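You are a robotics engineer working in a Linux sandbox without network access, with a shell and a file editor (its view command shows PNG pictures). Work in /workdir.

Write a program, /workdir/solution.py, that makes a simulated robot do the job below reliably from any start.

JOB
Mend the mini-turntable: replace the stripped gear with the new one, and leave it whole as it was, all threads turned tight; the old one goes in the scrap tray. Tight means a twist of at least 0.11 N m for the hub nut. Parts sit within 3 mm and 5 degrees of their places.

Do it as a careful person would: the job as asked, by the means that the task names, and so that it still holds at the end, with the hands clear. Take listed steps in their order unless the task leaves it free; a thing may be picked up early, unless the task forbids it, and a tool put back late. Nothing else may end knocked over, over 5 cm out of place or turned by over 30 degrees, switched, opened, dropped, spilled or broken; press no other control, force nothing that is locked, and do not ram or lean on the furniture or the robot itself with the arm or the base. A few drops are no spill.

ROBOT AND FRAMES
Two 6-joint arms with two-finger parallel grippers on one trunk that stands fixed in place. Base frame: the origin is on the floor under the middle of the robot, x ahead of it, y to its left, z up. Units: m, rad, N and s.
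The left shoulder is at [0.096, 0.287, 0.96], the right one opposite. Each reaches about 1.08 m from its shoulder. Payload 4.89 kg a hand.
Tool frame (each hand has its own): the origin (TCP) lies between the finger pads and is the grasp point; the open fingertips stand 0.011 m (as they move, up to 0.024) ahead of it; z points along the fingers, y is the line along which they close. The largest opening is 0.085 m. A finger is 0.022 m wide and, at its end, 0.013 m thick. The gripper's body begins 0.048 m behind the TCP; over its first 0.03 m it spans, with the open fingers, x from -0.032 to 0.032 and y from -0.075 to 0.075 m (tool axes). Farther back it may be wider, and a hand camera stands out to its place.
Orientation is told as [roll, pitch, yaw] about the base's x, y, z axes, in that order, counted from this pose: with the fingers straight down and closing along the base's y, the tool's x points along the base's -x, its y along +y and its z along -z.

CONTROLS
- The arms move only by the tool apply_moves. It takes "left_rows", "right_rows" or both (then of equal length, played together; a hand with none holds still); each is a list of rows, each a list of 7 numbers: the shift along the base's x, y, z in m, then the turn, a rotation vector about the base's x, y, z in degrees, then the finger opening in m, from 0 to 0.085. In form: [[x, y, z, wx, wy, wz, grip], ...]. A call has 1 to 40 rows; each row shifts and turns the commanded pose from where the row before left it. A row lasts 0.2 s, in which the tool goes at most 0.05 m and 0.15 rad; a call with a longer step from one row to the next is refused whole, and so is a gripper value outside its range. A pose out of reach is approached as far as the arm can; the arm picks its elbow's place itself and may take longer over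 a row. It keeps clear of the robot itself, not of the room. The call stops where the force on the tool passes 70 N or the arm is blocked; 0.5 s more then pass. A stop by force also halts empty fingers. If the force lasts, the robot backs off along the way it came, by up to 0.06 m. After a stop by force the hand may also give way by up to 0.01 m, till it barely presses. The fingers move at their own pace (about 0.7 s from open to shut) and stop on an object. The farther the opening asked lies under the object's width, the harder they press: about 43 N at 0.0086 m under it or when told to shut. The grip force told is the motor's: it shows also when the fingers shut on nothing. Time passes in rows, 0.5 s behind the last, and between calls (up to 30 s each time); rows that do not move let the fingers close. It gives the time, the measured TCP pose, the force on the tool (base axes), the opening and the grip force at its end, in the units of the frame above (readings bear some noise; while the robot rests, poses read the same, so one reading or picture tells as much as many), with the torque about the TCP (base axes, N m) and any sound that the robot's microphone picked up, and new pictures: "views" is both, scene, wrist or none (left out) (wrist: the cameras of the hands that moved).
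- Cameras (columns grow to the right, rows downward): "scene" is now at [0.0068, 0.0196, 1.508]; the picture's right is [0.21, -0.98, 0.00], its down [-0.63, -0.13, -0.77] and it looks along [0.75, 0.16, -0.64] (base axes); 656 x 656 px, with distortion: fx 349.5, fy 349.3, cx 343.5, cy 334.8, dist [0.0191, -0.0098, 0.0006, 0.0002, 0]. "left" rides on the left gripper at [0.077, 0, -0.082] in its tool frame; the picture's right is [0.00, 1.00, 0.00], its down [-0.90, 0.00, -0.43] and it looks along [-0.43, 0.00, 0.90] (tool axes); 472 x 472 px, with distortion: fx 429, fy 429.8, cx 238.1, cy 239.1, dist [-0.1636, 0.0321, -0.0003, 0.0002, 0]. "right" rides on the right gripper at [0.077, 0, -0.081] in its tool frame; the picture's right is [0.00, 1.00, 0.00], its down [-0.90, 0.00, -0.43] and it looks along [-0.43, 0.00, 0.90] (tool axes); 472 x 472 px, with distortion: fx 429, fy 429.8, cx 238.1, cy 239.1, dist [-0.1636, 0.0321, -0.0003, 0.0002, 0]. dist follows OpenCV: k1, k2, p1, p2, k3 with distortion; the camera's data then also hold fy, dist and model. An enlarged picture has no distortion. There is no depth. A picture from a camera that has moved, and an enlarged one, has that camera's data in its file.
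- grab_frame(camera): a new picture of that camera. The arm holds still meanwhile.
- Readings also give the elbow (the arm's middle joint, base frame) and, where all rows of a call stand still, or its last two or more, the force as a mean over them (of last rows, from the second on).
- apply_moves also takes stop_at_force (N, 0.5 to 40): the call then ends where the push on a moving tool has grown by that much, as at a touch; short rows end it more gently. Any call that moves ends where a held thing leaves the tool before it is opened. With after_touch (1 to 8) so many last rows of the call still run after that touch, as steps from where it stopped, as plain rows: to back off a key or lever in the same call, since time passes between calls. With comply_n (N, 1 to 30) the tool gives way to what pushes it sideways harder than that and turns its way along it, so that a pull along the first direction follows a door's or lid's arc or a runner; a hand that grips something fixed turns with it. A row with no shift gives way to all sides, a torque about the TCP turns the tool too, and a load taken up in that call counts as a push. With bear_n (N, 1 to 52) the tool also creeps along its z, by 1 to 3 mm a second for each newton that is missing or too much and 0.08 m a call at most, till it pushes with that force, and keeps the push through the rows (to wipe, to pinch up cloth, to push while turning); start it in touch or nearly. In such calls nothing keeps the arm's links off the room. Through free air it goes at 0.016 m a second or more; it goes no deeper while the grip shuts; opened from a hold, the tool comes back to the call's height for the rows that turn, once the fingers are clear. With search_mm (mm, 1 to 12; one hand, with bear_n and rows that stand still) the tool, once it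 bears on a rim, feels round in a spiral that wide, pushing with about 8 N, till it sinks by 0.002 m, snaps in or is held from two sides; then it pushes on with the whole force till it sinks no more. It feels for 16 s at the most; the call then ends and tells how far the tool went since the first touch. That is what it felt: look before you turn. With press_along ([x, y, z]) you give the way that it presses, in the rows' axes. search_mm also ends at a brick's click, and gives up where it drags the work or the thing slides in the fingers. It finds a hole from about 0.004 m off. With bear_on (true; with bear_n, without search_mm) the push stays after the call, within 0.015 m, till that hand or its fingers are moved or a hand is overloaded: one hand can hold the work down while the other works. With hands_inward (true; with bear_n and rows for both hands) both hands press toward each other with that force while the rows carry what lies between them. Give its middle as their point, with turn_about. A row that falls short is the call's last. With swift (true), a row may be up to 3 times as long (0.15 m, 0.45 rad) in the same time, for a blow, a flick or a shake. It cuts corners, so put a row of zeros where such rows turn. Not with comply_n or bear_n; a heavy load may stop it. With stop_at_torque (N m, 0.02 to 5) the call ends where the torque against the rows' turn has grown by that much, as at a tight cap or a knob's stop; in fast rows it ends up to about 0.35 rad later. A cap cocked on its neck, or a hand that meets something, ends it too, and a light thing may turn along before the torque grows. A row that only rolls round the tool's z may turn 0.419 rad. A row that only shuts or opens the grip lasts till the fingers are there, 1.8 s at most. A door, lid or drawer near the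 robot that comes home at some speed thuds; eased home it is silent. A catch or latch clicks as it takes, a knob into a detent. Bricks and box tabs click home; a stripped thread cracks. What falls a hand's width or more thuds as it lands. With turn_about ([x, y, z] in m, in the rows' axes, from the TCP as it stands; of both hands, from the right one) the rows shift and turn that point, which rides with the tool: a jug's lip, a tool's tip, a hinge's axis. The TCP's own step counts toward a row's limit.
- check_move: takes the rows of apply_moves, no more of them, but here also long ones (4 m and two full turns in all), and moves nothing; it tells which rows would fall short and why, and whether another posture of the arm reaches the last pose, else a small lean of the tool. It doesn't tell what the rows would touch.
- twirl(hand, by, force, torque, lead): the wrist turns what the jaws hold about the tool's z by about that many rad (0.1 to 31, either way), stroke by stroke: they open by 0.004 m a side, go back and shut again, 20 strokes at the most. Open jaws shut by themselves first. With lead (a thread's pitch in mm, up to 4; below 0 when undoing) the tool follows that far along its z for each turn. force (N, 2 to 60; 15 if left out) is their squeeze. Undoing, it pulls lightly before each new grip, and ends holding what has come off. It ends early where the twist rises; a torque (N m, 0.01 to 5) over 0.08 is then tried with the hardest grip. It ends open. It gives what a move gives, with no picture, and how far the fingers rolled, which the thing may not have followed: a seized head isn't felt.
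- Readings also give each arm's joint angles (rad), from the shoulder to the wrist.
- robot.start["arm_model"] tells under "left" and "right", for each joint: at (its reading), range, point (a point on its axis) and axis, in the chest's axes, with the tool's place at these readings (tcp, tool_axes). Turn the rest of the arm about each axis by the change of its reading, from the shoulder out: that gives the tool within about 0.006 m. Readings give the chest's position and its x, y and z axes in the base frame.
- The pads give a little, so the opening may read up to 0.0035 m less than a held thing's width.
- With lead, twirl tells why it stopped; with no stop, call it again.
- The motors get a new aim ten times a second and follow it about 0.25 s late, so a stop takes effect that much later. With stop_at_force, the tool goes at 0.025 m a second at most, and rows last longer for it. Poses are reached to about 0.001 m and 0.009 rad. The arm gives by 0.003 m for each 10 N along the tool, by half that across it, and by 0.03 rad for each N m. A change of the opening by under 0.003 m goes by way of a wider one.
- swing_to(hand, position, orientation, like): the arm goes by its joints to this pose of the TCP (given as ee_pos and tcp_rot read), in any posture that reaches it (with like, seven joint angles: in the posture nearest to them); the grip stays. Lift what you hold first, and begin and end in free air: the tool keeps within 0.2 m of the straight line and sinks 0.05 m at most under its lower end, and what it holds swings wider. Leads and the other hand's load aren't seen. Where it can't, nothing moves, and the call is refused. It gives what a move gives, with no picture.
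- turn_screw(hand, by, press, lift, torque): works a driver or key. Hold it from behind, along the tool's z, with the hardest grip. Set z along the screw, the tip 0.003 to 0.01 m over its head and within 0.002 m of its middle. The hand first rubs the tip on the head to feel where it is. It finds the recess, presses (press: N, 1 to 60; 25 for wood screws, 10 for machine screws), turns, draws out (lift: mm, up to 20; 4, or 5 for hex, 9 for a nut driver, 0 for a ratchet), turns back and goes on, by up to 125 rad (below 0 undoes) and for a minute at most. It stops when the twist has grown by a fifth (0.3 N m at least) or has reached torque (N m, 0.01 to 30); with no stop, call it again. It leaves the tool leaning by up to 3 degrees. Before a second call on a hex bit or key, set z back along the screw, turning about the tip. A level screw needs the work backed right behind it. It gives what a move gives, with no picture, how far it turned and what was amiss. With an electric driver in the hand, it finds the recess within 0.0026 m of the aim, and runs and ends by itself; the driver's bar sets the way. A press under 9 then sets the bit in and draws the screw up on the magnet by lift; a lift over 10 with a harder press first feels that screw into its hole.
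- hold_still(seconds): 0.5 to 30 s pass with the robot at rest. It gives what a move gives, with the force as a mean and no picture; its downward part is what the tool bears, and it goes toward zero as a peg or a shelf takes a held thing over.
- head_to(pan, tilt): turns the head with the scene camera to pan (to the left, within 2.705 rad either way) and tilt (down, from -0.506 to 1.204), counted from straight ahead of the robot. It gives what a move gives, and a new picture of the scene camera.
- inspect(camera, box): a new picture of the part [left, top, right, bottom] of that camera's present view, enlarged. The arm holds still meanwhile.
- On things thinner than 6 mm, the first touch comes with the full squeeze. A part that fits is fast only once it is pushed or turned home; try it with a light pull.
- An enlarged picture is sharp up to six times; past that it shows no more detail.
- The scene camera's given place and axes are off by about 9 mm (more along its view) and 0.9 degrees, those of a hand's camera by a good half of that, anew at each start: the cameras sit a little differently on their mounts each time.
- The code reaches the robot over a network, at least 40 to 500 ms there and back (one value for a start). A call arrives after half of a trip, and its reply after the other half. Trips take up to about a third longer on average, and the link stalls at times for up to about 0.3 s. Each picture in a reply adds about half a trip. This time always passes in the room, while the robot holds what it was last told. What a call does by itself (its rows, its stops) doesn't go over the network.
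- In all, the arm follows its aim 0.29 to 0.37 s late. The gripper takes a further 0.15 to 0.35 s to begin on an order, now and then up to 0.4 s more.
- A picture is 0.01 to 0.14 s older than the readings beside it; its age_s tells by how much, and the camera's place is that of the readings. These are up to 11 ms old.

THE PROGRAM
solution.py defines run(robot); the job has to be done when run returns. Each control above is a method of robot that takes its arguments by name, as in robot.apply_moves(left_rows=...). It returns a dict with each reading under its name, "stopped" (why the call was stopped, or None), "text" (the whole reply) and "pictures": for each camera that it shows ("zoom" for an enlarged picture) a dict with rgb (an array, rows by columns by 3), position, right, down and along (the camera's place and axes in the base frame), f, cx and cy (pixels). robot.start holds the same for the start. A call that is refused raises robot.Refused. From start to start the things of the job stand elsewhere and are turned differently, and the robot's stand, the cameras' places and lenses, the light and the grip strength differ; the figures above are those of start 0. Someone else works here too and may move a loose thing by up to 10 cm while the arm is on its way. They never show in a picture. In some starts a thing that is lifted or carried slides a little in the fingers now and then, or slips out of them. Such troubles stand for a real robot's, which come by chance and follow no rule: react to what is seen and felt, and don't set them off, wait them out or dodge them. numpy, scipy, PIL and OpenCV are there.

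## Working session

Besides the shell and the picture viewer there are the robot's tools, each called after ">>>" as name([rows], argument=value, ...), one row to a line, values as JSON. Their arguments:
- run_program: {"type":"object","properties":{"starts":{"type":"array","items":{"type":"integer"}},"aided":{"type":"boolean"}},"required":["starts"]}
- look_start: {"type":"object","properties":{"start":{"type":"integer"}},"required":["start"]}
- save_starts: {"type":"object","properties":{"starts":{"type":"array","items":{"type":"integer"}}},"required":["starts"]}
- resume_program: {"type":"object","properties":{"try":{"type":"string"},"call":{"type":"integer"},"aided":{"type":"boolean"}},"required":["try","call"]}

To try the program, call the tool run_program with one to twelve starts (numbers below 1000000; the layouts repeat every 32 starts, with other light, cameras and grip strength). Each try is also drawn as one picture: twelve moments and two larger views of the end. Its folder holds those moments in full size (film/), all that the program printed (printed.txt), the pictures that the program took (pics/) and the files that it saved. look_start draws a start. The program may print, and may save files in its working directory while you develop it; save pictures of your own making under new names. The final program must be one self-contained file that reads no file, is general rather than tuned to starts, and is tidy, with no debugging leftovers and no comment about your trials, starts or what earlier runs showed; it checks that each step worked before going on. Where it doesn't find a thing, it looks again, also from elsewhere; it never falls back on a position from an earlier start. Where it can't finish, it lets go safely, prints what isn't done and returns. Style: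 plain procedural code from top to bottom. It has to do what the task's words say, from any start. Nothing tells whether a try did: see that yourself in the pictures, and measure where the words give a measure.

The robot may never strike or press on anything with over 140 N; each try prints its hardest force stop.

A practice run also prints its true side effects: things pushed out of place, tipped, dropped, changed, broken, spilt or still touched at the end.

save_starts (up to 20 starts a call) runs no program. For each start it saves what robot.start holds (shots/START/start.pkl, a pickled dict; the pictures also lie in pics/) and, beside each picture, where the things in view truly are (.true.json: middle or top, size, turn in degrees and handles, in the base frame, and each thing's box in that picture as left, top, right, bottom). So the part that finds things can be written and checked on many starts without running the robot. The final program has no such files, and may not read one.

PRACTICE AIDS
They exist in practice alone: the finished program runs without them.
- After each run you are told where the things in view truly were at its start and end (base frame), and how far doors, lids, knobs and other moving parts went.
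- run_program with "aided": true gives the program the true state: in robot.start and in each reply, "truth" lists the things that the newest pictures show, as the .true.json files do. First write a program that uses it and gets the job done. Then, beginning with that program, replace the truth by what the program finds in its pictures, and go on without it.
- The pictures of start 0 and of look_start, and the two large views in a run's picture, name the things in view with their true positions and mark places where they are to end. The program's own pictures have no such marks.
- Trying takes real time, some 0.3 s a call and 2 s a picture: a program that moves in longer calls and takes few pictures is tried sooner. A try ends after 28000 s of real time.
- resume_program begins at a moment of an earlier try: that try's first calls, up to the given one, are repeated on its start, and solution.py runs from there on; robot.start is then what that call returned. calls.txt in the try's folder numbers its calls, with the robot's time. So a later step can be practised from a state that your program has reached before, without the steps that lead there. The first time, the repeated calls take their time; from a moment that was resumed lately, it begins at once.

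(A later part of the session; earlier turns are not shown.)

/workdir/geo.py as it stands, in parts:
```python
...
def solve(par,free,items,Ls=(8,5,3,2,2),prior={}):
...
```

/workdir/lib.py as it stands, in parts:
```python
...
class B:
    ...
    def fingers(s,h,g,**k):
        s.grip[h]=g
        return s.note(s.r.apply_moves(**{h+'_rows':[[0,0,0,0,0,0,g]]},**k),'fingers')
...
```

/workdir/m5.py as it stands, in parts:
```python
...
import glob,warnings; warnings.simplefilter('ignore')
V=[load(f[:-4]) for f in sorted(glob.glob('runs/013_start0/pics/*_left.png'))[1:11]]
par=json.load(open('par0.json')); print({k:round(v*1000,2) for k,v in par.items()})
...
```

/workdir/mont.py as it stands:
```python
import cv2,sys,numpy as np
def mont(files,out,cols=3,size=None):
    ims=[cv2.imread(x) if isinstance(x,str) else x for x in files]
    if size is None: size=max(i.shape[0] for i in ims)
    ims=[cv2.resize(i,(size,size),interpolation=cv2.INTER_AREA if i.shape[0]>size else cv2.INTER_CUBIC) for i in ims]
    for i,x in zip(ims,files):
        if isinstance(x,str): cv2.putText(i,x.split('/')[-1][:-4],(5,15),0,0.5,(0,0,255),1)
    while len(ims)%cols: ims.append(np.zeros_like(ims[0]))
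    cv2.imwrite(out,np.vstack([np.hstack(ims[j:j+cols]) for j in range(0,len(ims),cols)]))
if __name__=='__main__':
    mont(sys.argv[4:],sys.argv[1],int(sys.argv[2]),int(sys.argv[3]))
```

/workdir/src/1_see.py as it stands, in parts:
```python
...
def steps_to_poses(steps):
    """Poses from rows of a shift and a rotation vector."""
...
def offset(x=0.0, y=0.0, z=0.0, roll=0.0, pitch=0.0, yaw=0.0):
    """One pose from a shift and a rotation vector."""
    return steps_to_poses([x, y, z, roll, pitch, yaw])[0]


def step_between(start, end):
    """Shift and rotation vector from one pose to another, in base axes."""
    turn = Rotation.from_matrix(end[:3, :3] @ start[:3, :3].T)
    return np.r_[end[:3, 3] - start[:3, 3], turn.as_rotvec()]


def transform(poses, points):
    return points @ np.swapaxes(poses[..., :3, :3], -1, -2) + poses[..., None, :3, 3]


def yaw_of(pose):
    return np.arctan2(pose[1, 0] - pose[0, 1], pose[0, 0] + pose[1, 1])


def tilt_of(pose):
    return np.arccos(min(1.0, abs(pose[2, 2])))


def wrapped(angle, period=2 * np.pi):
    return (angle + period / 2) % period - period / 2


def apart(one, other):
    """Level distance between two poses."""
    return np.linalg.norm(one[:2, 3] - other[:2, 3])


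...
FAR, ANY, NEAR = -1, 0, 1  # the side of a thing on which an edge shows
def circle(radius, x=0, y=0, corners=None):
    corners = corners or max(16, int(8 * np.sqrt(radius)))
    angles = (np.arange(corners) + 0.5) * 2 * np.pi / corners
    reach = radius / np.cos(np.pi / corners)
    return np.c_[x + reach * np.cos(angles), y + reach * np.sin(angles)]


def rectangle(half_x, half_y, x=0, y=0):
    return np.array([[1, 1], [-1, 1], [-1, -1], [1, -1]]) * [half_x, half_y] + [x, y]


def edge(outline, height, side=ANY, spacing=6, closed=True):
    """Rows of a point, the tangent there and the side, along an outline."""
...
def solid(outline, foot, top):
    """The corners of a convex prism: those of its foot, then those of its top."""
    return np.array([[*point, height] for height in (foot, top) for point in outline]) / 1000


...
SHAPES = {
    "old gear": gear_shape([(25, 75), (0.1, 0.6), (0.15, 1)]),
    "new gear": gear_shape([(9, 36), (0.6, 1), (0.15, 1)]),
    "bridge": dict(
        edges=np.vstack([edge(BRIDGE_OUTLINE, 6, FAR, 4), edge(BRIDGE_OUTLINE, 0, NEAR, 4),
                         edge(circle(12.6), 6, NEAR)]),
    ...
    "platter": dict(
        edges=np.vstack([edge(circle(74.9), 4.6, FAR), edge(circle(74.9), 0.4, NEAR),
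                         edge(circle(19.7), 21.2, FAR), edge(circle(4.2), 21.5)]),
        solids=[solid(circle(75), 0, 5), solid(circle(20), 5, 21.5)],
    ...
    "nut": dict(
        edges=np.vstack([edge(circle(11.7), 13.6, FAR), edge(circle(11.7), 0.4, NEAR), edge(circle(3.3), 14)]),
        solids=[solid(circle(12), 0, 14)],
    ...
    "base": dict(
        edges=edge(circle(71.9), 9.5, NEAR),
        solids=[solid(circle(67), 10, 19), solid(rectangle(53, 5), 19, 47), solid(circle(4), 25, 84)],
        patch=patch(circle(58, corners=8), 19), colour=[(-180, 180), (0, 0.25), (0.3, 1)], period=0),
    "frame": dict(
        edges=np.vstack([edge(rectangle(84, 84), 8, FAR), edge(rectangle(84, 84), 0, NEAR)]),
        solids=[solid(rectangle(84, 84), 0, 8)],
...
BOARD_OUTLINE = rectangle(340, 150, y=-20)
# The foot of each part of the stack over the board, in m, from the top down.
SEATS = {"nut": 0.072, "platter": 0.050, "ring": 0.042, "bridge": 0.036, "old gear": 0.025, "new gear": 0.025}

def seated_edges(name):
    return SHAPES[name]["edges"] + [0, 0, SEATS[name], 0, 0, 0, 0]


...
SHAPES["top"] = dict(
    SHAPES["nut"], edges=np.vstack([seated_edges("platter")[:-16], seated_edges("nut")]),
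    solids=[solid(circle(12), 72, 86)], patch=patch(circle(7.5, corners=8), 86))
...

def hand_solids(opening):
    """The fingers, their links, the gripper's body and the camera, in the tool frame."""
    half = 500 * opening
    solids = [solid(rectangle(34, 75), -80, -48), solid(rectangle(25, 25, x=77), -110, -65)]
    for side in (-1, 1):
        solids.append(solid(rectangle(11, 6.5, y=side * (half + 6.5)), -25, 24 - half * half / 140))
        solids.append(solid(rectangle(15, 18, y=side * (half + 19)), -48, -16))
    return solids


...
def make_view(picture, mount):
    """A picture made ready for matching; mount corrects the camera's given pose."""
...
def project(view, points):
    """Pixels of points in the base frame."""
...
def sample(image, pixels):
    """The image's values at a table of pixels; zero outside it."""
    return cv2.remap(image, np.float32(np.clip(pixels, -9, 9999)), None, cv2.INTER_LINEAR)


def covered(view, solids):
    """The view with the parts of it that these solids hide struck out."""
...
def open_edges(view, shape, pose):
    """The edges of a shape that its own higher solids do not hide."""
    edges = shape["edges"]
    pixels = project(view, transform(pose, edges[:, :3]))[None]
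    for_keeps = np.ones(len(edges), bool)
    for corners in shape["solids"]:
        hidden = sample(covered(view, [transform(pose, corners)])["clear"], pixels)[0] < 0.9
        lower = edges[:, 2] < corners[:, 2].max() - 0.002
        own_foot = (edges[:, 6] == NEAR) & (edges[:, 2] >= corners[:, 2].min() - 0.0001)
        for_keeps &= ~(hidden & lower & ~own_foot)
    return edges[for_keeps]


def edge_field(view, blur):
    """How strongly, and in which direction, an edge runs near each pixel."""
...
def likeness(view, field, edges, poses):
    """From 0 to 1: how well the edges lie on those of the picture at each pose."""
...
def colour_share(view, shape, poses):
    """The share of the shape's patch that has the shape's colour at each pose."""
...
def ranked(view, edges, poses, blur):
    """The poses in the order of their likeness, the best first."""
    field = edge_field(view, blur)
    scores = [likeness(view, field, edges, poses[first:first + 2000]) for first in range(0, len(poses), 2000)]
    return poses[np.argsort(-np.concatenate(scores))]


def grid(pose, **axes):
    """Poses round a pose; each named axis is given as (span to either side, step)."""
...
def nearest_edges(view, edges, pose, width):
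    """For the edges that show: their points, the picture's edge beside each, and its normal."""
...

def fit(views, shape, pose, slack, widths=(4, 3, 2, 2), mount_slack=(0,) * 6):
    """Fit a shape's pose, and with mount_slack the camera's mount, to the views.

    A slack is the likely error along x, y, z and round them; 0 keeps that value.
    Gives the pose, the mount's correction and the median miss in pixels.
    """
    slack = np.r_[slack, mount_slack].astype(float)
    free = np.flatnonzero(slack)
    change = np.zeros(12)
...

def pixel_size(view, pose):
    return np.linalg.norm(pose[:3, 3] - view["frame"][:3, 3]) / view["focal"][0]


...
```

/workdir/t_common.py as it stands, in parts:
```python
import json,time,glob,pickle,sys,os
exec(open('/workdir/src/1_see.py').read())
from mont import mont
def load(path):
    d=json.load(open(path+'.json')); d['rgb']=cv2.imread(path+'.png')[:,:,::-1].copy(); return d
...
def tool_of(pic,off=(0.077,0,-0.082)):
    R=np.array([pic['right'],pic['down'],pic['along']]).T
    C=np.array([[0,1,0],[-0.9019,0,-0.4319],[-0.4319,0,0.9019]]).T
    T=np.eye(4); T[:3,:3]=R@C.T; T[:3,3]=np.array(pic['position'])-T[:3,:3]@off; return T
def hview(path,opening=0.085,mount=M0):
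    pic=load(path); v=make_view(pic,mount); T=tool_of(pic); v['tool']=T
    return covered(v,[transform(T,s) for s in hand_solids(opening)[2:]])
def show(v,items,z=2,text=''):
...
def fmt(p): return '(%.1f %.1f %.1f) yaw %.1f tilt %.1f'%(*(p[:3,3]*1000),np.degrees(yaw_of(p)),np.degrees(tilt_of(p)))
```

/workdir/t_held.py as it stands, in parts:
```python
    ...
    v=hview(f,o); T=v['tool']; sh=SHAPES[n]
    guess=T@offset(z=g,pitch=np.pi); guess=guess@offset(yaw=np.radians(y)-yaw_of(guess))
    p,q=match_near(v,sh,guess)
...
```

```bash
cd /workdir && python3 - <<'EOF'
s=open('src/1_see.py').read()
def rep(a,b):
    global s
    assert s.count(a)==1,(s.count(a),a)
    s=s.replace(a,b)
rep('''        edges=np.vstack([edge(circle(74.9), 4.6, FAR), edge(circle(74.9), 0.4, NEAR),
                         edge(circle(19.7), 21.2, FAR), edge(circle(4.2), 21.5)]),''',
'''        edges=np.vstack([edge(circle(74.7), 5.2, FAR), edge(circle(75), 5, NEAR),
                         edge(circle(20), 5.8, NEAR), edge(circle(4.2), 21.6)]),''')
rep('''        edges=np.vstack([edge(circle(11.7), 13.6, FAR), edge(circle(11.7), 0.4, NEAR), edge(circle(3.3), 14)]),''',
'''        edges=np.vstack([edge(circle(11.8, corners=40), 13.5, FAR), edge(circle(11.8, corners=12), 2, NEAR),
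                         edge(circle(3.3, corners=20), 14)]),''')
rep('''        edges=edge(circle(71.9), 9.5, NEAR),
        solids=[solid(circle(67), 10, 19), solid(rectangle(53, 5), 19, 47), solid(circle(4), 25, 84)],''',
'''        edges=np.vstack([edge(circle(71.9), 5.8, NEAR), edge(circle(67), 18.8, FAR)]),
        solids=[solid(circle(67), 6, 19), solid(rectangle(53, 5), 19, 47), solid(circle(4), 25, 84)],''')
rep('''        edges=np.vstack([edge(rectangle(84, 84), 8, FAR), edge(rectangle(84, 84), 0, NEAR)]),''',
'''        edges=np.vstack([edge(rectangle(84.3, 84.3), 7.8, FAR), edge(rectangle(83.9, 83.9), 5.8, NEAR)]),''')
rep('"platter": 0.050,','"platter": 0.0498,')
rep('seated_edges("platter")[:-16]','seated_edges("platter")[:-51]')
i=s.index('def hand_solids'); j=s.index('# ----',i)
s=s[:i]+'''def finger_solids(opening):
    """The fingers and their links in the hand's frame: x is the heading, z points up the arm."""
    half = 500 * opening
    tips = [solid(rectangle(11, 6.5, y=side * (half + 6.5)), half * half / 140 - 24, 25) for side in (-1, 1)]
    return tips + [solid(rectangle(15, 18, y=side * (half + 19)), 16, 48) for side in (-1, 1)]


HAND_BODY = [solid(rectangle(34, 75), 48, 80), solid(circle(45, corners=8), 80, 150),
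             solid(rectangle(22, 25, x=-77), 65, 110)]


'''+s[j:]
i=s.index('def fit('); j=s.index('def pixel_size')
s=s[:i]+'''def fit(views, shape, pose, slack, widths, mount_slack=(0,) * 6, seeds=None):
    """Fit a shape's pose, and with mount_slack the camera's mount, to the views.

    A slack is the likely error along x, y, z and round them; 0 keeps that value.
    Edges are sought within each width in turn (pixels), at first round the seeds,
    which are poses as each view alone shows them.
    Gives the pose, the mount's correction and the median miss in pixels.
    """
    slack = np.r_[slack, mount_slack].astype(float)
    free = np.flatnonzero(slack)
    change = np.zeros(12)
    seeds = seeds or [pose] * len(views)
    edges = [open_edges(view, shape, seed) for view, seed in zip(views, seeds)]

    def applied(values):
        move, mount = steps_to_poses(values.reshape(2, 6))
        return pose @ move, [dict(view, frame=view["frame"] @ mount) for view in views]

    def misses(values):
        moved, turned = applied(values)
        return np.concatenate([((project(view, transform(moved, points)) - pixels) * normals).sum(axis=1)
                               for view, (points, pixels, normals) in zip(turned, matches)])

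    for width in widths:
        matches = [nearest_edges(*triple, width) for triple in zip(applied(change)[1], edges, seeds)]
        if sum(len(points) for points, _, _ in matches) < 8:
            return pose, np.eye(4), np.inf
        for _ in range(5):
            miss = misses(change)
            slopes = np.column_stack([(misses(change + 1e-6 * np.eye(12)[k]) - miss) / 1e-6 for k in free])
            weighted = slopes.T / (1 + (miss / max(0.4, 1.5 * np.median(abs(miss)))) ** 2)
            change[free] -= np.linalg.solve(weighted @ slopes + np.diag(slack[free] ** -2),
                                            weighted @ miss + change[free] / slack[free] ** 2)
        seeds = [applied(change)[0]] * len(views)
    return seeds[0], offset(*change[6:]), np.median(abs(misses(change)))


def pixel_size(view, pose):
    return np.linalg.norm(pose[:3, 3] - view["frame"][:3, 3]) / view["focal"][0]


def radius_of(shape):
    return np.linalg.norm(shape["edges"][:, :2], axis=1).max()


def quality(view, shape, pose):
    """The likeness at this pose, or 0 where the colour is not the shape's."""
    edges = open_edges(view, shape, pose)
    if len(edges) < 12 or colour_share(view, shape, pose[None])[0] < 0.5:
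        return 0.0
    return likeness(view, edge_field(view, 0.8), edges, pose[None])[0]


def match_near(view, shape, guess, span=0.004, turn=0.15, rise=0.0):
    """The pose near a guess at which the shape fits best, and its quality.

    It may shift by span and turn by turn in its own plane, and leave that plane by rise.
    """
    edges = open_edges(view, shape, guess)
    if len(edges) < 12:
        return guess, 0.0
    pixel = pixel_size(view, guess)
    swell = rise * radius_of(shape) / (pixel * pixel * view["focal"][0])
    step = (2 + swell / 2) * pixel
    turn = min(turn, shape["period"] / 2)
    poses = grid(guess, x=(span, step), y=(span, step), yaw=(turn, np.radians(2.5)))
    pose = fit([view], shape, ranked(view, edges, poses, 1.2 + swell / 2)[0],
               [0.005, 0.005, rise, 0, 0, turn], (round(3 + 1.5 * swell), round(2 + swell / 2), 2))[0]
    return pose, quality(view, shape, pose)


def match_wide(view, shape, centre, span, rise=0.0, allowed=None):
    """The best level pose of the shape in a wide square, and its quality."""
    pixel = pixel_size(view, centre)
    step = max(radius_of(shape) / 16, 0.002, 2.5 * pixel)
    places = grid(centre, x=(span, step), y=(span, step))
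    places = places[colour_share(view, shape, places) > 0.2]
    if allowed and len(places):
        places = places[allowed(places)]
    turns = grid(np.eye(4), yaw=(shape["period"] / 2, np.radians(10)))
    poses = (places[:, None] @ turns).reshape(-1, 4, 4)
    if len(poses):
        poses = poses[colour_share(view, shape, poses) >= 0.5]
    if len(poses):
        poses = ranked(view, shape["edges"][::2], poses, 0.6 * step / pixel)
    best = centre, 0.0
    for _ in range(4):
        if len(poses):
            best = max(best, match_near(view, shape, poses[0], step, np.pi / 6, rise), key=lambda pair: pair[1])
            poses = poses[np.linalg.norm(poses[:, :2, 3] - poses[0, :2, 3], axis=1) > 0.02]
    return best
'''
rep('''    """The image's values at a table of pixels; zero outside it."""
''','''    """The image's values at a table of pixels; zero outside it."""
    if pixels.size == 0:
        return np.zeros(pixels.shape[:2] + image.shape[2:])
''')
s=s.replace('for_keeps','keep')
open('src/1_see.py','w').write(s)
t=open('t_common.py').read()
t=t.replace("T=tool_of(pic); v['tool']=T","T=tool_of(pic)@np.diag([-1.,1,-1,1]); v['tool']=T").replace("hand_solids(opening)[2:]","finger_solids(opening)")
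open('t_common.py','w').write(t)
t=open('t_held.py').read().replace("T@offset(z=g,pitch=np.pi)","T@offset(z=-g)")
open('t_held.py','w').write(t)
EOF
python3 t_held.py; cat > t_cal.py <<'EOF'
from t_common import *
print(len(edge(circle(20),5)),len(edge(circle(4.2),5)))
F=[f[:-4] for f in sorted(glob.glob('runs/013_start0/pics/*_left.png'))[1:11]]
rng=np.random.default_rng(0)
for sub in ([0,1,2,3,4,5,6,7,8,9],[0,1,2,3,5,6,9],[0,1,2,4,5,7,9],[1,2,4,6,9],[1,2,4,6,9],[1,2,4,6,9]):
    E=offset(*rng.normal(0,0.004,3),*rng.normal(0,0.01,3))
    V=[hview(F[i],0.085,E) for i in sub]; t=time.time()
    g=offset(0.81,0.25,0.76)
    S=[match_wide(v,SHAPES['top'],g,0.05,0.012) for v in V]
    p,m,miss=fit(V,SHAPES['top'],S[0][0],[.03,.03,.03,0,0,0],(3,4,3,2,2),[.01]*3+[.02]*3,[s[0] for s in S])
    print(np.round([s[1] for s in S],2),fmt(p),np.round(step_between(np.eye(4),E@m)*1000,2),'%.2f'%miss,'%.1fs'%(time.time()-t))
EOF
python3 t_cal.py
```

```text
111_left new gear 0.72 [  0.06   0.12 -37.  ] | 6dof 0.72 [  0.43  -0.13 -37.05] tilt [-1.   0.5] miss 0.38 (871.9 114.8 766.1) yaw 115.8 tilt 0.4
114_left new gear 0.62 [  0.15   0.25 -37.  ] | 6dof 0.61 [  0.41  -0.17 -37.39] tilt [0.1 0.8] miss 0.39 (795.1 264.6 863.0) yaw -46.1 tilt 0.4
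118_left new gear 0.41 [  0.17   0.33 -37.  ] | 6dof 0.42 [ 3.20e-01 -3.00e-02 -3.73e+01] tilt [0.2 0.7] miss 0.41 (794.3 264.1 790.9) yaw -43.0 tilt 0.9
128_left bridge 0.74 [  0.15   0.12 -21.5 ] | 6dof 0.75 [ -0.06   0.1  -21.09] tilt [-0.   0.4] miss 0.22 (683.4 463.3 764.8) yaw -45.3 tilt 0.6
131_left bridge 0.93 [  0.24   0.1  -21.5 ] | 6dof 0.94 [  0.14   0.1  -21.23] tilt [-0.1  0.5] miss 0.20 (794.8 264.1 878.3) yaw -45.3 tilt 0.1
135_left bridge 0.83 [  0.35   0.1  -21.5 ] | 6dof 0.84 [ 2.000e-02  1.100e-01 -2.108e+01] tilt [-0.   0.4] miss 0.30 (795.5 264.3 800.8) yaw -45.3 tilt 0.7
145_left ring 0.86 [  1.05   0.15 -21.5 ] | 6dof 0.88 [  1.36   0.11 -22.01] tilt [0.5 0.1] miss 0.14 (675.5 341.7 765.3) yaw -0.0 tilt 0.0
149_left ring 0.88 [  1.05   0.14 -21.5 ] | 6dof 0.89 [  1.35   0.13 -22.01] tilt [0.5 0.1] miss 0.09 (796.6 264.3 877.2) yaw -0.0 tilt 0.5
152_left ring 0.63 [  1.11   0.16 -21.5 ] | 6dof 0.63 [  1.09   0.14 -21.56] tilt [0.5 0.2] miss 0.12 (796.9 264.3 807.1) yaw -0.0 tilt 0.7
163_left platter 0.68 [ -1.25   0.08 -31.  ] | 6dof 0.90 [ -1.27   0.05 -29.79] tilt [-0.2  0.5] miss 0.16 (558.5 386.6 764.7) yaw -0.0 tilt 0.5
166_left platter 0.61 [ -1.19   0.04 -31.  ] | 6dof 0.74 [ -1.25   0.04 -29.84] tilt [-0.2  0.4] miss 0.22 (794.3 262.7 869.5) yaw -0.0 tilt 0.0
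169_left platter 0.48 [ -1.32   0.04 -31.  ] | 6dof 0.63 [-1.260e+00  2.000e-02 -2.983e+01] tilt [-0.3  0.4] miss 0.25 (794.8 263.6 814.5) yaw -0.0 tilt 0.0
180_left nut 0.82 [  1.41   0.15 -26.5 ] | 6dof 0.83 [  2.     0.   -26.87] tilt [-1.8  0.7] miss 0.13 (613.7 264.2 764.0) yaw 0.0 tilt 0.4
183_left nut 0.80 [  1.37   0.16 -26.5 ] | 6dof 0.81 [  2.1    0.06 -26.99] tilt [-2.   0.4] miss 0.13 (796.5 263.5 872.8) yaw -0.0 tilt 0.7
186_left nut 0.85 [  1.38   0.14 -26.5 ] | 6dof 0.86 [  1.93   0.04 -26.77] tilt [-2.   0.5] miss 0.12 (797.0 264.2 841.9) yaw 0.0 tilt 0.7
085_left old gear 0.46 [ -0.06   0.43 -37.  ] | 6dof 0.44 [  0.19   0.93 -36.62] tilt [-0.7 -0.9] miss 0.38 (795.2 264.4 790.1) yaw -44.3 tilt 0.1
087_left old gear 0.57 [ -0.15   0.2  -37.  ] | 6dof 0.55 [ -0.67  -0.15 -36.19] tilt [-0.2  0.7] miss 0.44 (795.2 263.6 858.2) yaw -47.4 tilt 0.5
069_left bridge 0.94 [ -0.64   0.13 -19.5 ] | 6dof 0.94 [ -0.87   0.12 -18.98] tilt [0.  0.3] miss 0.14 (794.5 265.6 865.2) yaw -44.9 tilt 0.8
053_left ring 0.87 [  0.46   0.16 -21.5 ] | 6dof 0.87 [  0.32   0.19 -21.33] tilt [ 0.6 -0.6] miss 0.09 (795.4 263.8 865.2) yaw -0.0 tilt 0.8
032_left platter 0.66 [ -0.68   0.05 -31.  ] | 6dof 0.73 [-8.20e-01  3.00e-02 -3.01e+01] tilt [0.  0.4] miss 0.23 (795.4 264.0 868.1) yaw -0.0 tilt 0.9
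35 16
[0.92 0.93 0.9  0.89 0.9  0.91 0.92 0.9  0.9  0.92] (794.9 264.3 765.8) yaw 0.0 tilt 0.0 [-0.1   1.    2.02 -7.58 -9.89 -4.97] 0.22 2.3s
[0.93 0.93 0.9  0.91 0.91 0.92 0.92] (794.9 264.3 765.5) yaw 0.0 tilt 0.0 [-0.31  0.86  2.23 -7.84 -8.72 -5.51] 0.20 1.6s
[0.93 0.93 0.88 0.9  0.91 0.9  0.93] (794.9 264.2 765.9) yaw 0.0 tilt 0.0 [-0.42  1.15  1.79 -7.28 -8.81 -5.4 ] 0.16 1.5s
[0.91 0.87 0.88 0.91 0.89] (794.9 264.4 765.8) yaw 0.0 tilt 0.0 [-0.22  0.83  1.85 -8.57 -8.93 -5.61] 0.18 1.3s
[0.93 0.9  0.9  0.92 0.92] (794.9 264.4 765.8) yaw 0.0 tilt 0.0 [-0.23  0.81  1.85 -8.64 -8.88 -5.63] 0.18 1.3s
[0.92 0.88 0.89 0.91 0.9 ] (794.9 264.4 765.9) yaw 0.0 tilt 0.0 [-0.25  0.82  1.83 -8.63 -8.81 -5.64] 0.18 1.1s
```

```bash
cd /workdir && python3 - <<'EOF'
s=open('src/1_see.py').read()
a='''        solids=[solid(circle(67), 6, 19), solid(rectangle(53, 5), 19, 47), solid(circle(4), 25, 84)],'''
assert a in s
s=s.replace(a,'''        solids=[solid(circle(67), 6, 19), solid(circle(4), 25, 84),
                solid(circle(5, x=48), 19, 47), solid(circle(5, x=-48), 19, 47)],''')
s=s.replace("half * half / 140 - 24","half * half / 160 - 24")
open('src/1_see.py','w').write(s)
EOF
cat > src/2_arm.py <<'EOF'


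# ---------------------------------------------------------------------------
# Moving the arms
# ---------------------------------------------------------------------------
# The job is a dict. Of it, "hand" is the hand at work, "held" the name of the
# part in it, "hold" that part's pose in the hand's frame, and "things" the
# poses of the things as they were last seen.

HANDS = ("left", "right")
WIDE_OPEN = 0.085
TRAVEL_HEIGHT = 0.14  # of the TCP over the board: a held part clears the spindle
JOINT_MARGIN = 0.17


def command(job, control, **arguments):
    """Run one of the robot's controls and keep its readings."""
    reply = getattr(job["robot"], control)(**arguments)
    job["readings"].update(reply)
    return reply


def reading(job, name):
    return job["readings"][f"{job['hand']}_{name}"]


def hand_pose(job):
    """The hand's pose; with no turn, the fingers point down and the camera looks along x."""
    pose = offset(*reading(job, "ee_pos"))
    pose[:3, :3] = Rotation.from_euler("xyz", reading(job, "tcp_rot")).as_matrix()
    return pose


def raised(pose, height):
    return offset(z=height) @ pose


def arm_root(job, hand):
    return job["chest"] @ offset(*job["arms"][hand]["point"][0])


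def bearing(job, hand, pose):
    """The direction from the arm's root to a pose."""
    x, y = pose[:2, 3] - arm_root(job, hand)[:2, 3]
    return np.arctan2(y, x)


def joints_for(job, hand, goal):
    """The joint angles that put the hand at a pose, or None if it is out of reach."""
    arm = job["arms"][hand]
    points, axes, at = (np.array(arm[key]) for key in ("point", "axis", "at"))
    low, high = np.array(arm["range"]).T
    home = offset(*arm["tcp"])
    home[:3, :3] = np.array(arm["tool_axes"]).T * [-1, 1, -1]
    swing = wrapped(bearing(job, hand, goal) - bearing(job, hand, job["chest"] @ home))
    goal = np.linalg.inv(job["chest"]) @ goal
    angles = at.copy()
    angles[0] += swing * axes[0, 2]
    angles[-1] += wrapped(yaw_of(goal) - yaw_of(home) - swing) * axes[-1, 2]
    for _ in range(20):
        chain, lines = np.eye(4), []
        for point, axis, turn in zip(points, axes, angles - at):
            lines.append([chain[:3, :3] @ point + chain[:3, 3], chain[:3, :3] @ axis])
            link = np.eye(4)
            link[:3, :3] = cv2.Rodrigues(axis * turn)[0]
            link[:3, 3] = point - link[:3, :3] @ point
            chain = chain @ link
        reached, lines = chain @ home, np.array(lines)
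        miss = step_between(reached, goal)
        if np.linalg.norm(miss) < 0.0005:
            angles[-1] = wrapped(angles[-1])
            return angles if low[-1] + JOINT_MARGIN < angles[-1] < high[-1] - JOINT_MARGIN else None
        slopes = np.c_[np.cross(lines[:, 1], reached[:3, 3] - lines[:, 0]), lines[:, 1]]
        step = slopes @ np.linalg.solve(slopes.T @ slopes + 1e-4 * np.eye(6), miss)
        angles += step / max(1, 2.5 * abs(step).max())
        margin = np.minimum(JOINT_MARGIN, (high - low) / 2)
        angles[:-1] = np.clip(angles, low + margin, high - margin)[:-1]
    return None


def can_reach(job, hand, *poses):
    return all(joints_for(job, hand, pose) is not None for pose in poses)


def play(job, steps, **options):
    """Play steps (m, rad) with the hand at work. Gives why they stopped, or None."""
    rows = [[float(value) for value in (*step[:3], *np.degrees(step[3:]), job["grip"])] for step in steps]
    for first in range(0, len(rows), 40):
        stopped = command(job, "apply_moves", **{job["hand"] + "_rows": rows[first:first + 40]}, **options)["stopped"]
        if job["held"] and ("left the tool" in str(stopped) or not holding(job, job["held"])):
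            job["lost at"] = hand_pose(job) @ job["hold"]
            job["held"] = None
            raise RuntimeError("it slipped out of the fingers")
        if stopped:
            return stopped
    return None


def holding(job, name):
    return abs(reading(job, "grip_width") - GRIPS[name]["width"]) < 0.004


def set_grip(job, opening):
    job["grip"] = opening
    play(job, np.zeros((1, 6)))


def steps_to(job, goal, length):
    """Steps to a pose in a straight line, turning the way that the wrist can."""
    hand, start = job["hand"], hand_pose(job)
    turn = wrapped(yaw_of(goal) - yaw_of(start))
    angles = joints_for(job, hand, goal)
    if angles is not None:
        uprights = np.array(job["arms"][hand]["axis"])[[0, -1], 2]
        by_joints = (angles - reading(job, "joint angles"))[[0, -1]] @ uprights
        turn = by_joints + wrapped(turn - by_joints)
    leans = [step_between(np.eye(4), offset(yaw=-yaw_of(pose)) @ pose)[3:] for pose in (start, goal)]
    shift = goal[:3, 3] - start[:3, 3]
    count = int(max(np.linalg.norm(shift) / length, np.hypot(turn, np.linalg.norm(leans[1] - leans[0])) / 0.13)) + 1
    way = [offset(*start[:3, 3] + share * shift, yaw=yaw_of(start) + share * turn)
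           @ offset(0, 0, 0, *leans[0] + share * (leans[1] - leans[0])) for share in np.linspace(0, 1, count + 1)]
    return [step_between(one, other) for one, other in zip(way, way[1:])]


def go_to(job, goal, within=0.002):
    """Move through free air, and correct until the hand is there."""
    for _ in range(3):
        stopped = play(job, steps_to(job, goal, 0.04) + [np.zeros(6)])
        if stopped:
            raise RuntimeError(stopped)
        miss = step_between(hand_pose(job), goal)
        if np.linalg.norm(miss[:2]) < within and abs(miss[2]) < 0.002 and np.linalg.norm(miss[3:]) < 0.02:
            return
    if np.linalg.norm(miss[:3]) > 0.003 or np.linalg.norm(miss[3:]) > 0.03:
        raise RuntimeError("the hand did not get to its place")


def feel_to(job, height, force, length=0.002):
    """Go straight up or down to a height, but stop at a touch. Gives how far the hand is over it."""
    rise = height - hand_pose(job)[2, 3]
    count = int(abs(rise) / length) + 1
    play(job, [np.array([0, 0, rise / count, 0, 0, 0])] * count, stop_at_force=force)
    return hand_pose(job)[2, 3] - height


def hover_over(job, pose):
    """Where the hand waits and looks before it comes down to a pose."""
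    back = max(0.04, (job["level"] + TRAVEL_HEIGHT - pose[2, 3] - 0.03) / pose[2, 2])
    return raised(pose, 0.03) @ offset(z=back)


def park(job):
    """Take the hand at work away to the front of its own arm's root."""
    go_to(job, arm_root(job, job["hand"]) @ offset(x=0.38, z=0.17), within=0.003)


def use_hand(job, hand):
    if hand != job["hand"]:
        park(job)
        job["hand"], job["grip"] = hand, WIDE_OPEN
EOF
cat > src/3_job.py <<'EOF'


# ---------------------------------------------------------------------------
# Looking
# ---------------------------------------------------------------------------

SURE, LIKELY = 0.42, 0.33  # qualities of a match from near and from afar
BENCH_HEIGHT = 0.765  # only a first guess: the hand's camera measures the board's level
SPINDLE_TIP = 0.084
PILOT = 0.006  # how much higher the nut rests when it is off its thread
TRAY_FLOOR = 0.004

# Views for the camera's calibration: turn and lean of the hand, distance, and shift to the side.
CALIBRATION_VIEWS = [(0, 0, 0.23, 0), (0, -0.25, 0.22, 0.05), (0, 0.3, 0.22, -0.05), (1.3, 0, 0.21, 0),
                     (2.4, 0.1, 0.21, 0.03), (-1.3, -0.2, 0.22, -0.03), (-1.3, 0.3, 0.22, 0.04)]


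def look(job):
    """A view through the camera of the hand at work, without the fingers."""
    hand = job["hand"]
    picture = command(job, "grab_frame", camera=hand)["pictures"][hand]
    view = make_view(picture, job["mounts"].get(hand, np.eye(4)))
    return covered(view, [transform(hand_pose(job), corners) for corners in finger_solids(reading(job, "grip_width"))])


def solids_round(job, height, *left_out):
    """The solids of the known things that stand higher than this."""
    solids = [transform(pose, corners) for name, pose in job["things"].items() if name not in left_out
              for corners in SHAPES[name]["solids"]]
    return [corners for corners in solids if corners[:, 2].max() > height]


def unhidden(job, view, name, pose):
    """The view without what stands higher than the thing."""
    top = pose[2, 3] + SHAPES[name]["edges"][:, 2].max()
    return covered(view, solids_round(job, top + 0.001, name))


def look_at(job, target, turn=0.0, lean=0.0, distance=0.23, aside=0.0):
    """Aim the hand's camera at a place and look; a far place is seen more from the side."""
    hand = job["hand"]
    place = offset(*target[:3, 3], yaw=bearing(job, hand, target))
    aimed = offset(yaw=turn) @ offset(pitch=lean) @ offset(0.077 - 0.36 * distance, aside, 0.93 * distance - 0.082)
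    for slant in np.arange(0, 1.0, 0.1):
        pose = place @ offset(pitch=-slant) @ aimed
        pose[2, 3] = max(pose[2, 3], job["level"] + TRAVEL_HEIGHT)
        if can_reach(job, hand, pose):
            go_to(job, pose)
            return look(job)
    return None


def calibrate(job, shape, guess, middle):
    """Find how the camera of the hand at work sits, from views of one thing. Gives the thing's pose."""
    set_grip(job, WIDE_OPEN)
    for turn_all in (0, 0.5):
        views, seeds = [], []
        for turn, lean, distance, aside in CALIBRATION_VIEWS:
            view = look_at(job, raised(guess, middle), turn - turn_all, lean, distance, aside)
            if view is None:
                continue
            seed, score = match_wide(view, shape, guess, 0.03 if seeds else 0.12, rise=0.012)
            if score > SURE:
                seed = seed @ offset(yaw=wrapped(yaw_of(seed) - yaw_of(guess), shape["period"] or 7)
                                     + yaw_of(guess) - yaw_of(seed))
                guess = guess if seeds else seed
                views.append(view)
                seeds.append(seed)
        if len(views) >= 5:
            pose, mount, miss = fit(views, shape, guess, [0.03, 0.03, 0.03, 0, 0, 0.1 * bool(shape["period"])],
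                                    (3, 4, 3, 2, 2), [0.007] * 3 + [0.015] * 3, seeds)
            if miss < 0.7:
                job["mounts"][job["hand"]] = mount
                return pose
    raise RuntimeError(f"the {job['hand']} hand's camera could not be calibrated")


def find_board(job):
    """The rough pose of the turntable's frame, from the scene camera."""
    pan, tilt = job["readings"]["head pan, tilt"]
    for attempt, aside in enumerate((0, 0, 0.5, -0.5, 1.0, -1.0)):
        if attempt == 1:
            use_hand(job, "right")
            park(job)
        picture = command(job, "head_to", pan=pan + aside, tilt=tilt)["pictures"]["scene"]
        view = make_view(picture, np.eye(4))
        pose, _ = match_wide(view, SHAPES["turntable"], offset(0.7, 0.6 * np.sin(pan + aside), BENCH_HEIGHT), 0.6)
        turned = [match_near(view, SHAPES["board"], pose @ offset(yaw=quarter * np.pi / 2), 0.006, 0.1)
                  for quarter in range(4)]
        pose, score = max(turned, key=lambda pair: pair[1])
        if score > 0.55:
            return pose
    raise RuntimeError("the turntable was not found")


def survey(job):
    """Find the turntable, choose the main hand, calibrate its camera and find the gear and the tray."""
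    rough = find_board(job)
    job["level"] = rough[2, 3]
    job["main"], helper = sorted(HANDS, key=lambda hand: apart(arm_root(job, hand), rough))
    job["hand"] = helper
    use_hand(job, job["main"])
    axis = calibrate(job, SHAPES["top"], rough, 0.06)
    job["level"] = axis[2, 3]
    things = job["things"]
    things.update({name: raised(axis, SEATS[name]) for name in ("nut", "platter")})
    for turn in (0, 0.8, -0.8):
        view = look_at(job, raised(axis, 0.02), turn, distance=0.3)
        frame, score = match_near(unhidden(job, view, "frame", axis), SHAPES["frame"], axis) if view else (axis, 0)
        if score > SURE:
            break
    else:
        raise RuntimeError("the turntable's frame was not found")
    things["frame"] = frame
    things["base"] = offset(*axis[:3, 3], yaw=yaw_of(frame))
    things.update({name: raised(things["base"], SEATS[name]) for name in STACK})
    search(job, ["new gear", "tray"], frame @ offset(x=0.2))


def on_spindle(job, pose):
    return apart(pose, job["things"]["base"]) < 0.006


def match_on_spindle(job, view, name, yaw):
    """A part's pose on the spindle, seated or not, and the match's quality."""
    base, shape = job["things"]["base"], SHAPES[name]
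    seat = offset(*base[:3, 3], yaw=yaw) @ offset(z=SEATS[name])
    view = unhidden(job, view, name, raised(seat, 0.008))
    poses = grid(raised(seat, 0.008), x=(0.001, 0.001), y=(0.001, 0.001), z=(0.008, 0.001),
                 yaw=(shape["period"] / 2, np.radians(2.5)))
    pose = fit([view], shape, ranked(view, shape["edges"], poses, 1.2)[0],
               [0.001, 0.001, 0.001, 0, 0, 0.1 * bool(shape["period"])], (3, 2, 2))[0]
    if pose[2, 3] < seat[2, 3] + 0.003:
        return match_near(view, shape, raised(pose, seat[2, 3] - pose[2, 3]), 0.002, 0.05)
    return pose, quality(view, shape, pose)


def match_on_bench(job, view, name, near):
    """A loose thing's pose on the board or on the table round it, and the match's quality."""
    frame = job["things"]["frame"]
    known = job["things"].get(name, frame)
    centre = offset(*near[:2, 3], job["level"], yaw=yaw_of(known))

    def on_board(poses):
        local = transform(np.linalg.inv(frame), poses[:, :3, 3])
        return (gaps(local, [solid(BOARD_OUTLINE, 0, 0)]) < 0.005) & (abs(local[:, :2]).max(axis=1) > 0.09)

    return match_wide(view, SHAPES[name], centre, 0.26, allowed=on_board)


def search(job, names, near):
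    """Look for things round a place, and then all over the board."""
    use_hand(job, job["main"])
    set_grip(job, WIDE_OPEN)
    frame = job["things"]["frame"]
    places = [(offset(*near[:2, 3], job["level"]), 0, 0.34)]
    places += [(frame @ offset(x, -0.02), 0, 0.34) for x in (0.22, 0, -0.22)]
    places += [(frame @ offset(x, y), turn, 0.27) for y, turn in ((-0.09, 0.9), (0.05, -0.9))
               for x in (-0.25, -0.09, 0.09, 0.25)]
    missing = list(names)
    for place, turn, distance in places:
        view = look_at(job, place, turn, distance=distance)
        for name in list(missing) if view else []:
            pose, score = match_on_bench(job, view, name, place)
            if score < LIKELY and name in SEATS and apart(place, frame) < 0.12:
                pose, score = match_on_spindle(job, view, name, yaw_of(job["homes"].get(name, frame)))
            if score >= LIKELY:
                job["things"][name] = pose
                missing.remove(name)
        if not missing:
            return
    raise RuntimeError("not found: " + ", ".join(missing))


def confirm(job, name):
    """Look where a part should lie and bring its pose up to date. Gives whether it is there."""
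    expected = job["things"][name]
    view = look(job)
    if on_spindle(job, expected):
        pose, score = match_on_spindle(job, view, name, yaw_of(expected))
    else:
        pose, score = match_near(unhidden(job, view, name, expected), SHAPES[name], expected, 0.006, np.pi / 6)
    if score < SURE:
        pose, score = match_on_bench(job, view, name, expected)
    if score < SURE:
        del job["things"][name]
        job["lost at"] = expected
        raise RuntimeError("it is not where it was expected")
    period = SHAPES[name]["period"]
    if period:
        turned = yaw_of(pose) - yaw_of(expected)
        pose = pose @ offset(yaw=wrapped(turned, period) - turned)
    job["things"][name] = pose
    return np.linalg.norm(step_between(expected, pose) * [1, 1, 1, 0, 0, 0.03]) < 0.008


def check_hold(job, view):
    """Measure how the held part sits in the fingers. Gives whether it sits as it was taken."""
    shape, tool, hold = SHAPES[job["held"]], hand_pose(job), job["hold"]
    pose, score = match_near(view, shape, tool @ hold, 0.002, 0)
    pads = tool @ offset(z=-0.015)
    slides = grid(pads, x=(0.014, 0.0008), z=(0.01, 0.001), pitch=(0.5, 0.05)) @ np.linalg.inv(pads) @ tool @ hold
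    slid = ranked(view, open_edges(view, shape, tool @ hold), slides, 1.5)[0]
    slid = fit([view], shape, slid, [0.002, 0.002, 0.002, 0.05, 0.05, 0], (3, 2, 2))[0]
    if quality(view, shape, slid) > max(score + 0.15, LIKELY):
        job["hold"] = np.linalg.inv(tool) @ slid
        return False
    if score < LIKELY:
        return False
    job["hold"] = np.linalg.inv(tool) @ pose
    return apart(pose, tool @ hold) < 0.0015


def check_axis(job, view):
    """Measure the spindle's place anew, since the base has some play in its frame."""
    things, name = job["things"], job["held"]
    guide = "platter" if "platter" in things and on_spindle(job, things["platter"]) else "base"
    held = [transform(hand_pose(job) @ job["hold"], corners) for corners in SHAPES[name]["solids"]] if name else []
    view = covered(unhidden(job, view, guide, things[guide]), held)
    pose, score = match_near(view, SHAPES[guide], things[guide], 0.003)
    if score > 0.55 and name != "platter":
        things["base"][:2, 3] = pose[:2, 3]


# ---------------------------------------------------------------------------
# Choosing grips and places
# ---------------------------------------------------------------------------

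STACK = ("nut", "platter", "ring", "bridge", "old gear")
ALL_ROUND = np.radians(sorted(range(-150, 181, 30), key=abs))
LEANS = (0, 0.2, -0.2, 0.4, 0.6, 0.75, 0.9, 1.05)

# width: between the pads. opening: to come down with. height: of the TCP over the part's foot.
# headings: of the hand on the part. fits: the turns at which the part fits its seat.
# spot: where on the board the part is best laid down.
GEAR_GRIP = dict(width=0.020, opening=0.040, height=0.036, headings=np.radians(range(30, 360, 60)),
                 fits=np.radians([0, 60, -60, 120, -120, 180]), spot=(0, -0.13))
GRIPS = {
    "nut": dict(width=0.024, opening=0.040, height=0.026, headings=ALL_ROUND, fits=ALL_ROUND, spot=(-0.135, -0.05)),
    "platter": dict(width=0.040, opening=0.060, height=0.030, headings=ALL_ROUND, fits=GEAR_GRIP["fits"],
                    spot=(-0.25, -0.08)),
    "ring": dict(width=0.054, opening=0.068, height=0.021, headings=ALL_ROUND, fits=ALL_ROUND, spot=(-0.145, 0.05)),
    "bridge": dict(width=0.054, opening=0.068, height=0.021, headings=(0, np.pi), fits=(0, np.pi),
                   spot=(-0.265, 0.065)),
    "old gear": GEAR_GRIP,
    "new gear": GEAR_GRIP,
}


def gaps(points, solids):
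    """How far each point is from the nearest of some upright solids."""
    nearest = np.full(len(points), np.inf)
    for corners in solids:
        outline = cv2.convexHull(np.float32(corners[:, :2]))[:, 0]
        sides = np.roll(outline, -1, axis=0) - outline
        outward = sides[:, ::-1] * [1, -1] / (np.linalg.norm(sides, axis=1, keepdims=True) + 1e-9)
        beside = (points[:, :2] @ outward.T - (outline * outward).sum(axis=1)).max(axis=1)
        nearest = np.minimum(nearest, np.maximum(beside, points[:, 2] - corners[:, 2].max()))
    return nearest


def hand_points(opening):
    """Points all through the hand, in its own frame."""
    points = []
    for corners in finger_solids(opening) + HAND_BODY:
        spans = [np.linspace(low, high, int((high - low) / 0.012) + 2) for low, high in zip(corners.min(0), corners.max(0))]
        points.append(np.stack(np.meshgrid(*spans), axis=-1).reshape(-1, 3))
    return np.vstack(points)


def room_at(job, name, part, tool):
    """The room that the open hand has at a pose, when the part lies at its own."""
    points = transform(tool, hand_points(GRIPS[name]["opening"]))
    if points[:, 2].min() < part[2, 3] - 0.001:
        return 0.0
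    inside_tray = ["tray"] if "tray" in job["things"] and apart(part, job["things"]["tray"]) < 0.03 else []
    return gaps(points, solids_round(job, part[2, 3] + 0.002, name, *inside_tray)).min()


def can_work_at(job, hand, tool):
    return can_reach(job, hand, tool, raised(tool, 0.03), hover_over(job, tool))


def free_spots(job, name):
    """Poses on the board with room for a part, the best first."""
    frame, shape = job["things"]["frame"], SHAPES[name]
    spots = grid(offset(*GRIPS[name]["spot"]), x=(0.5, 0.02), y=(0.3, 0.02))
    spots = spots[np.argsort(np.linalg.norm(spots[:, :2, 3] - GRIPS[name]["spot"], axis=1))]
    corners = shape["solids"][0] * [1, 1, 0]
    footprint = np.vstack([corners * share for share in (0, 0.35, 0.7, 1)])
    others = solids_round(job, job["level"], name) + job["blocked"]
    found = []
    for spot in spots:
        points = transform(spot, footprint)
        if gaps(points - [0, 0, 1], [solid(BOARD_OUTLINE, 0, 0)]).max() < -0.008:
            if gaps(transform(frame, points), others).min() > 0.018:
                found.append(frame @ spot)
        if len(found) == 12:
            break
    return found


def goals_for(job, name, destination):
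    """The poses at which a part may end on the spindle, in the tray or on the board, the best first."""
    things = job["things"]
    if destination == "spindle":
        seat = offset(*things["base"][:3, 3], yaw=yaw_of(job["homes"][name]))
        return [seat @ offset(z=SEATS[name] + PILOT * (name == "nut"), yaw=turn) for turn in GRIPS[name]["fits"]]
    if destination == "tray":
        return [things["tray"] @ offset(z=TRAY_FLOOR, yaw=turn) for turn in ALL_ROUND]
    turns = GRIPS[name]["fits"] if name == "bridge" else ALL_ROUND
    return [spot @ offset(yaw=turn) for spot in free_spots(job, name) for turn in turns]


def choose_goal(job, hand, name, hold, goals):
    """The first of the goals to which the hand can bring a part that it holds so, or None."""
    for goal in goals:
        tool = goal @ np.linalg.inv(hold)
        if can_work_at(job, hand, tool) and room_at(job, name, goal, tool) > 0.003:
            return goal
    return None


def choose_grip(job, name, destination):
    """The hand, and its pose in the part's frame, that brings a part to a destination, or None.

    Work on the spindle is done upright with the main hand. Far places are reached by
    leaning the hand about the line of its pads, so that the part stays level.
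    """
    part, grip = job["things"][name], GRIPS[name]
    upright = destination == "spindle" or on_spindle(job, part)
    options = []
    for lean in LEANS[:1] if upright else LEANS:
        corner = 0.012 * np.cos(lean) + 0.011 * abs(np.sin(lean))
        for heading in grip["headings"]:
            pose = offset(z=grip["height"] - 0.024 + corner, yaw=heading) @ offset(pitch=lean) @ offset(z=0.012)
            room = room_at(job, name, part, part @ pose)
            for hand in [job["main"]] if upright else HANDS:
                twist = abs(wrapped(yaw_of(part @ pose) - bearing(job, hand, part)))
                cost = 3 * abs(lean) + 0.2 * twist + 1.5 * (hand != job["main"]) + 60 * max(0, 0.012 - room)
                if room > 0.003:
                    options.append((cost, hand, pose))
    goals = goals_for(job, name, destination)
    for _, hand, pose in sorted(options, key=lambda option: option[0]):
        if can_work_at(job, hand, part @ pose) and choose_goal(job, hand, name, np.linalg.inv(pose), goals) is not None:
            return hand, pose
    return None


# ---------------------------------------------------------------------------
# Taking and laying down
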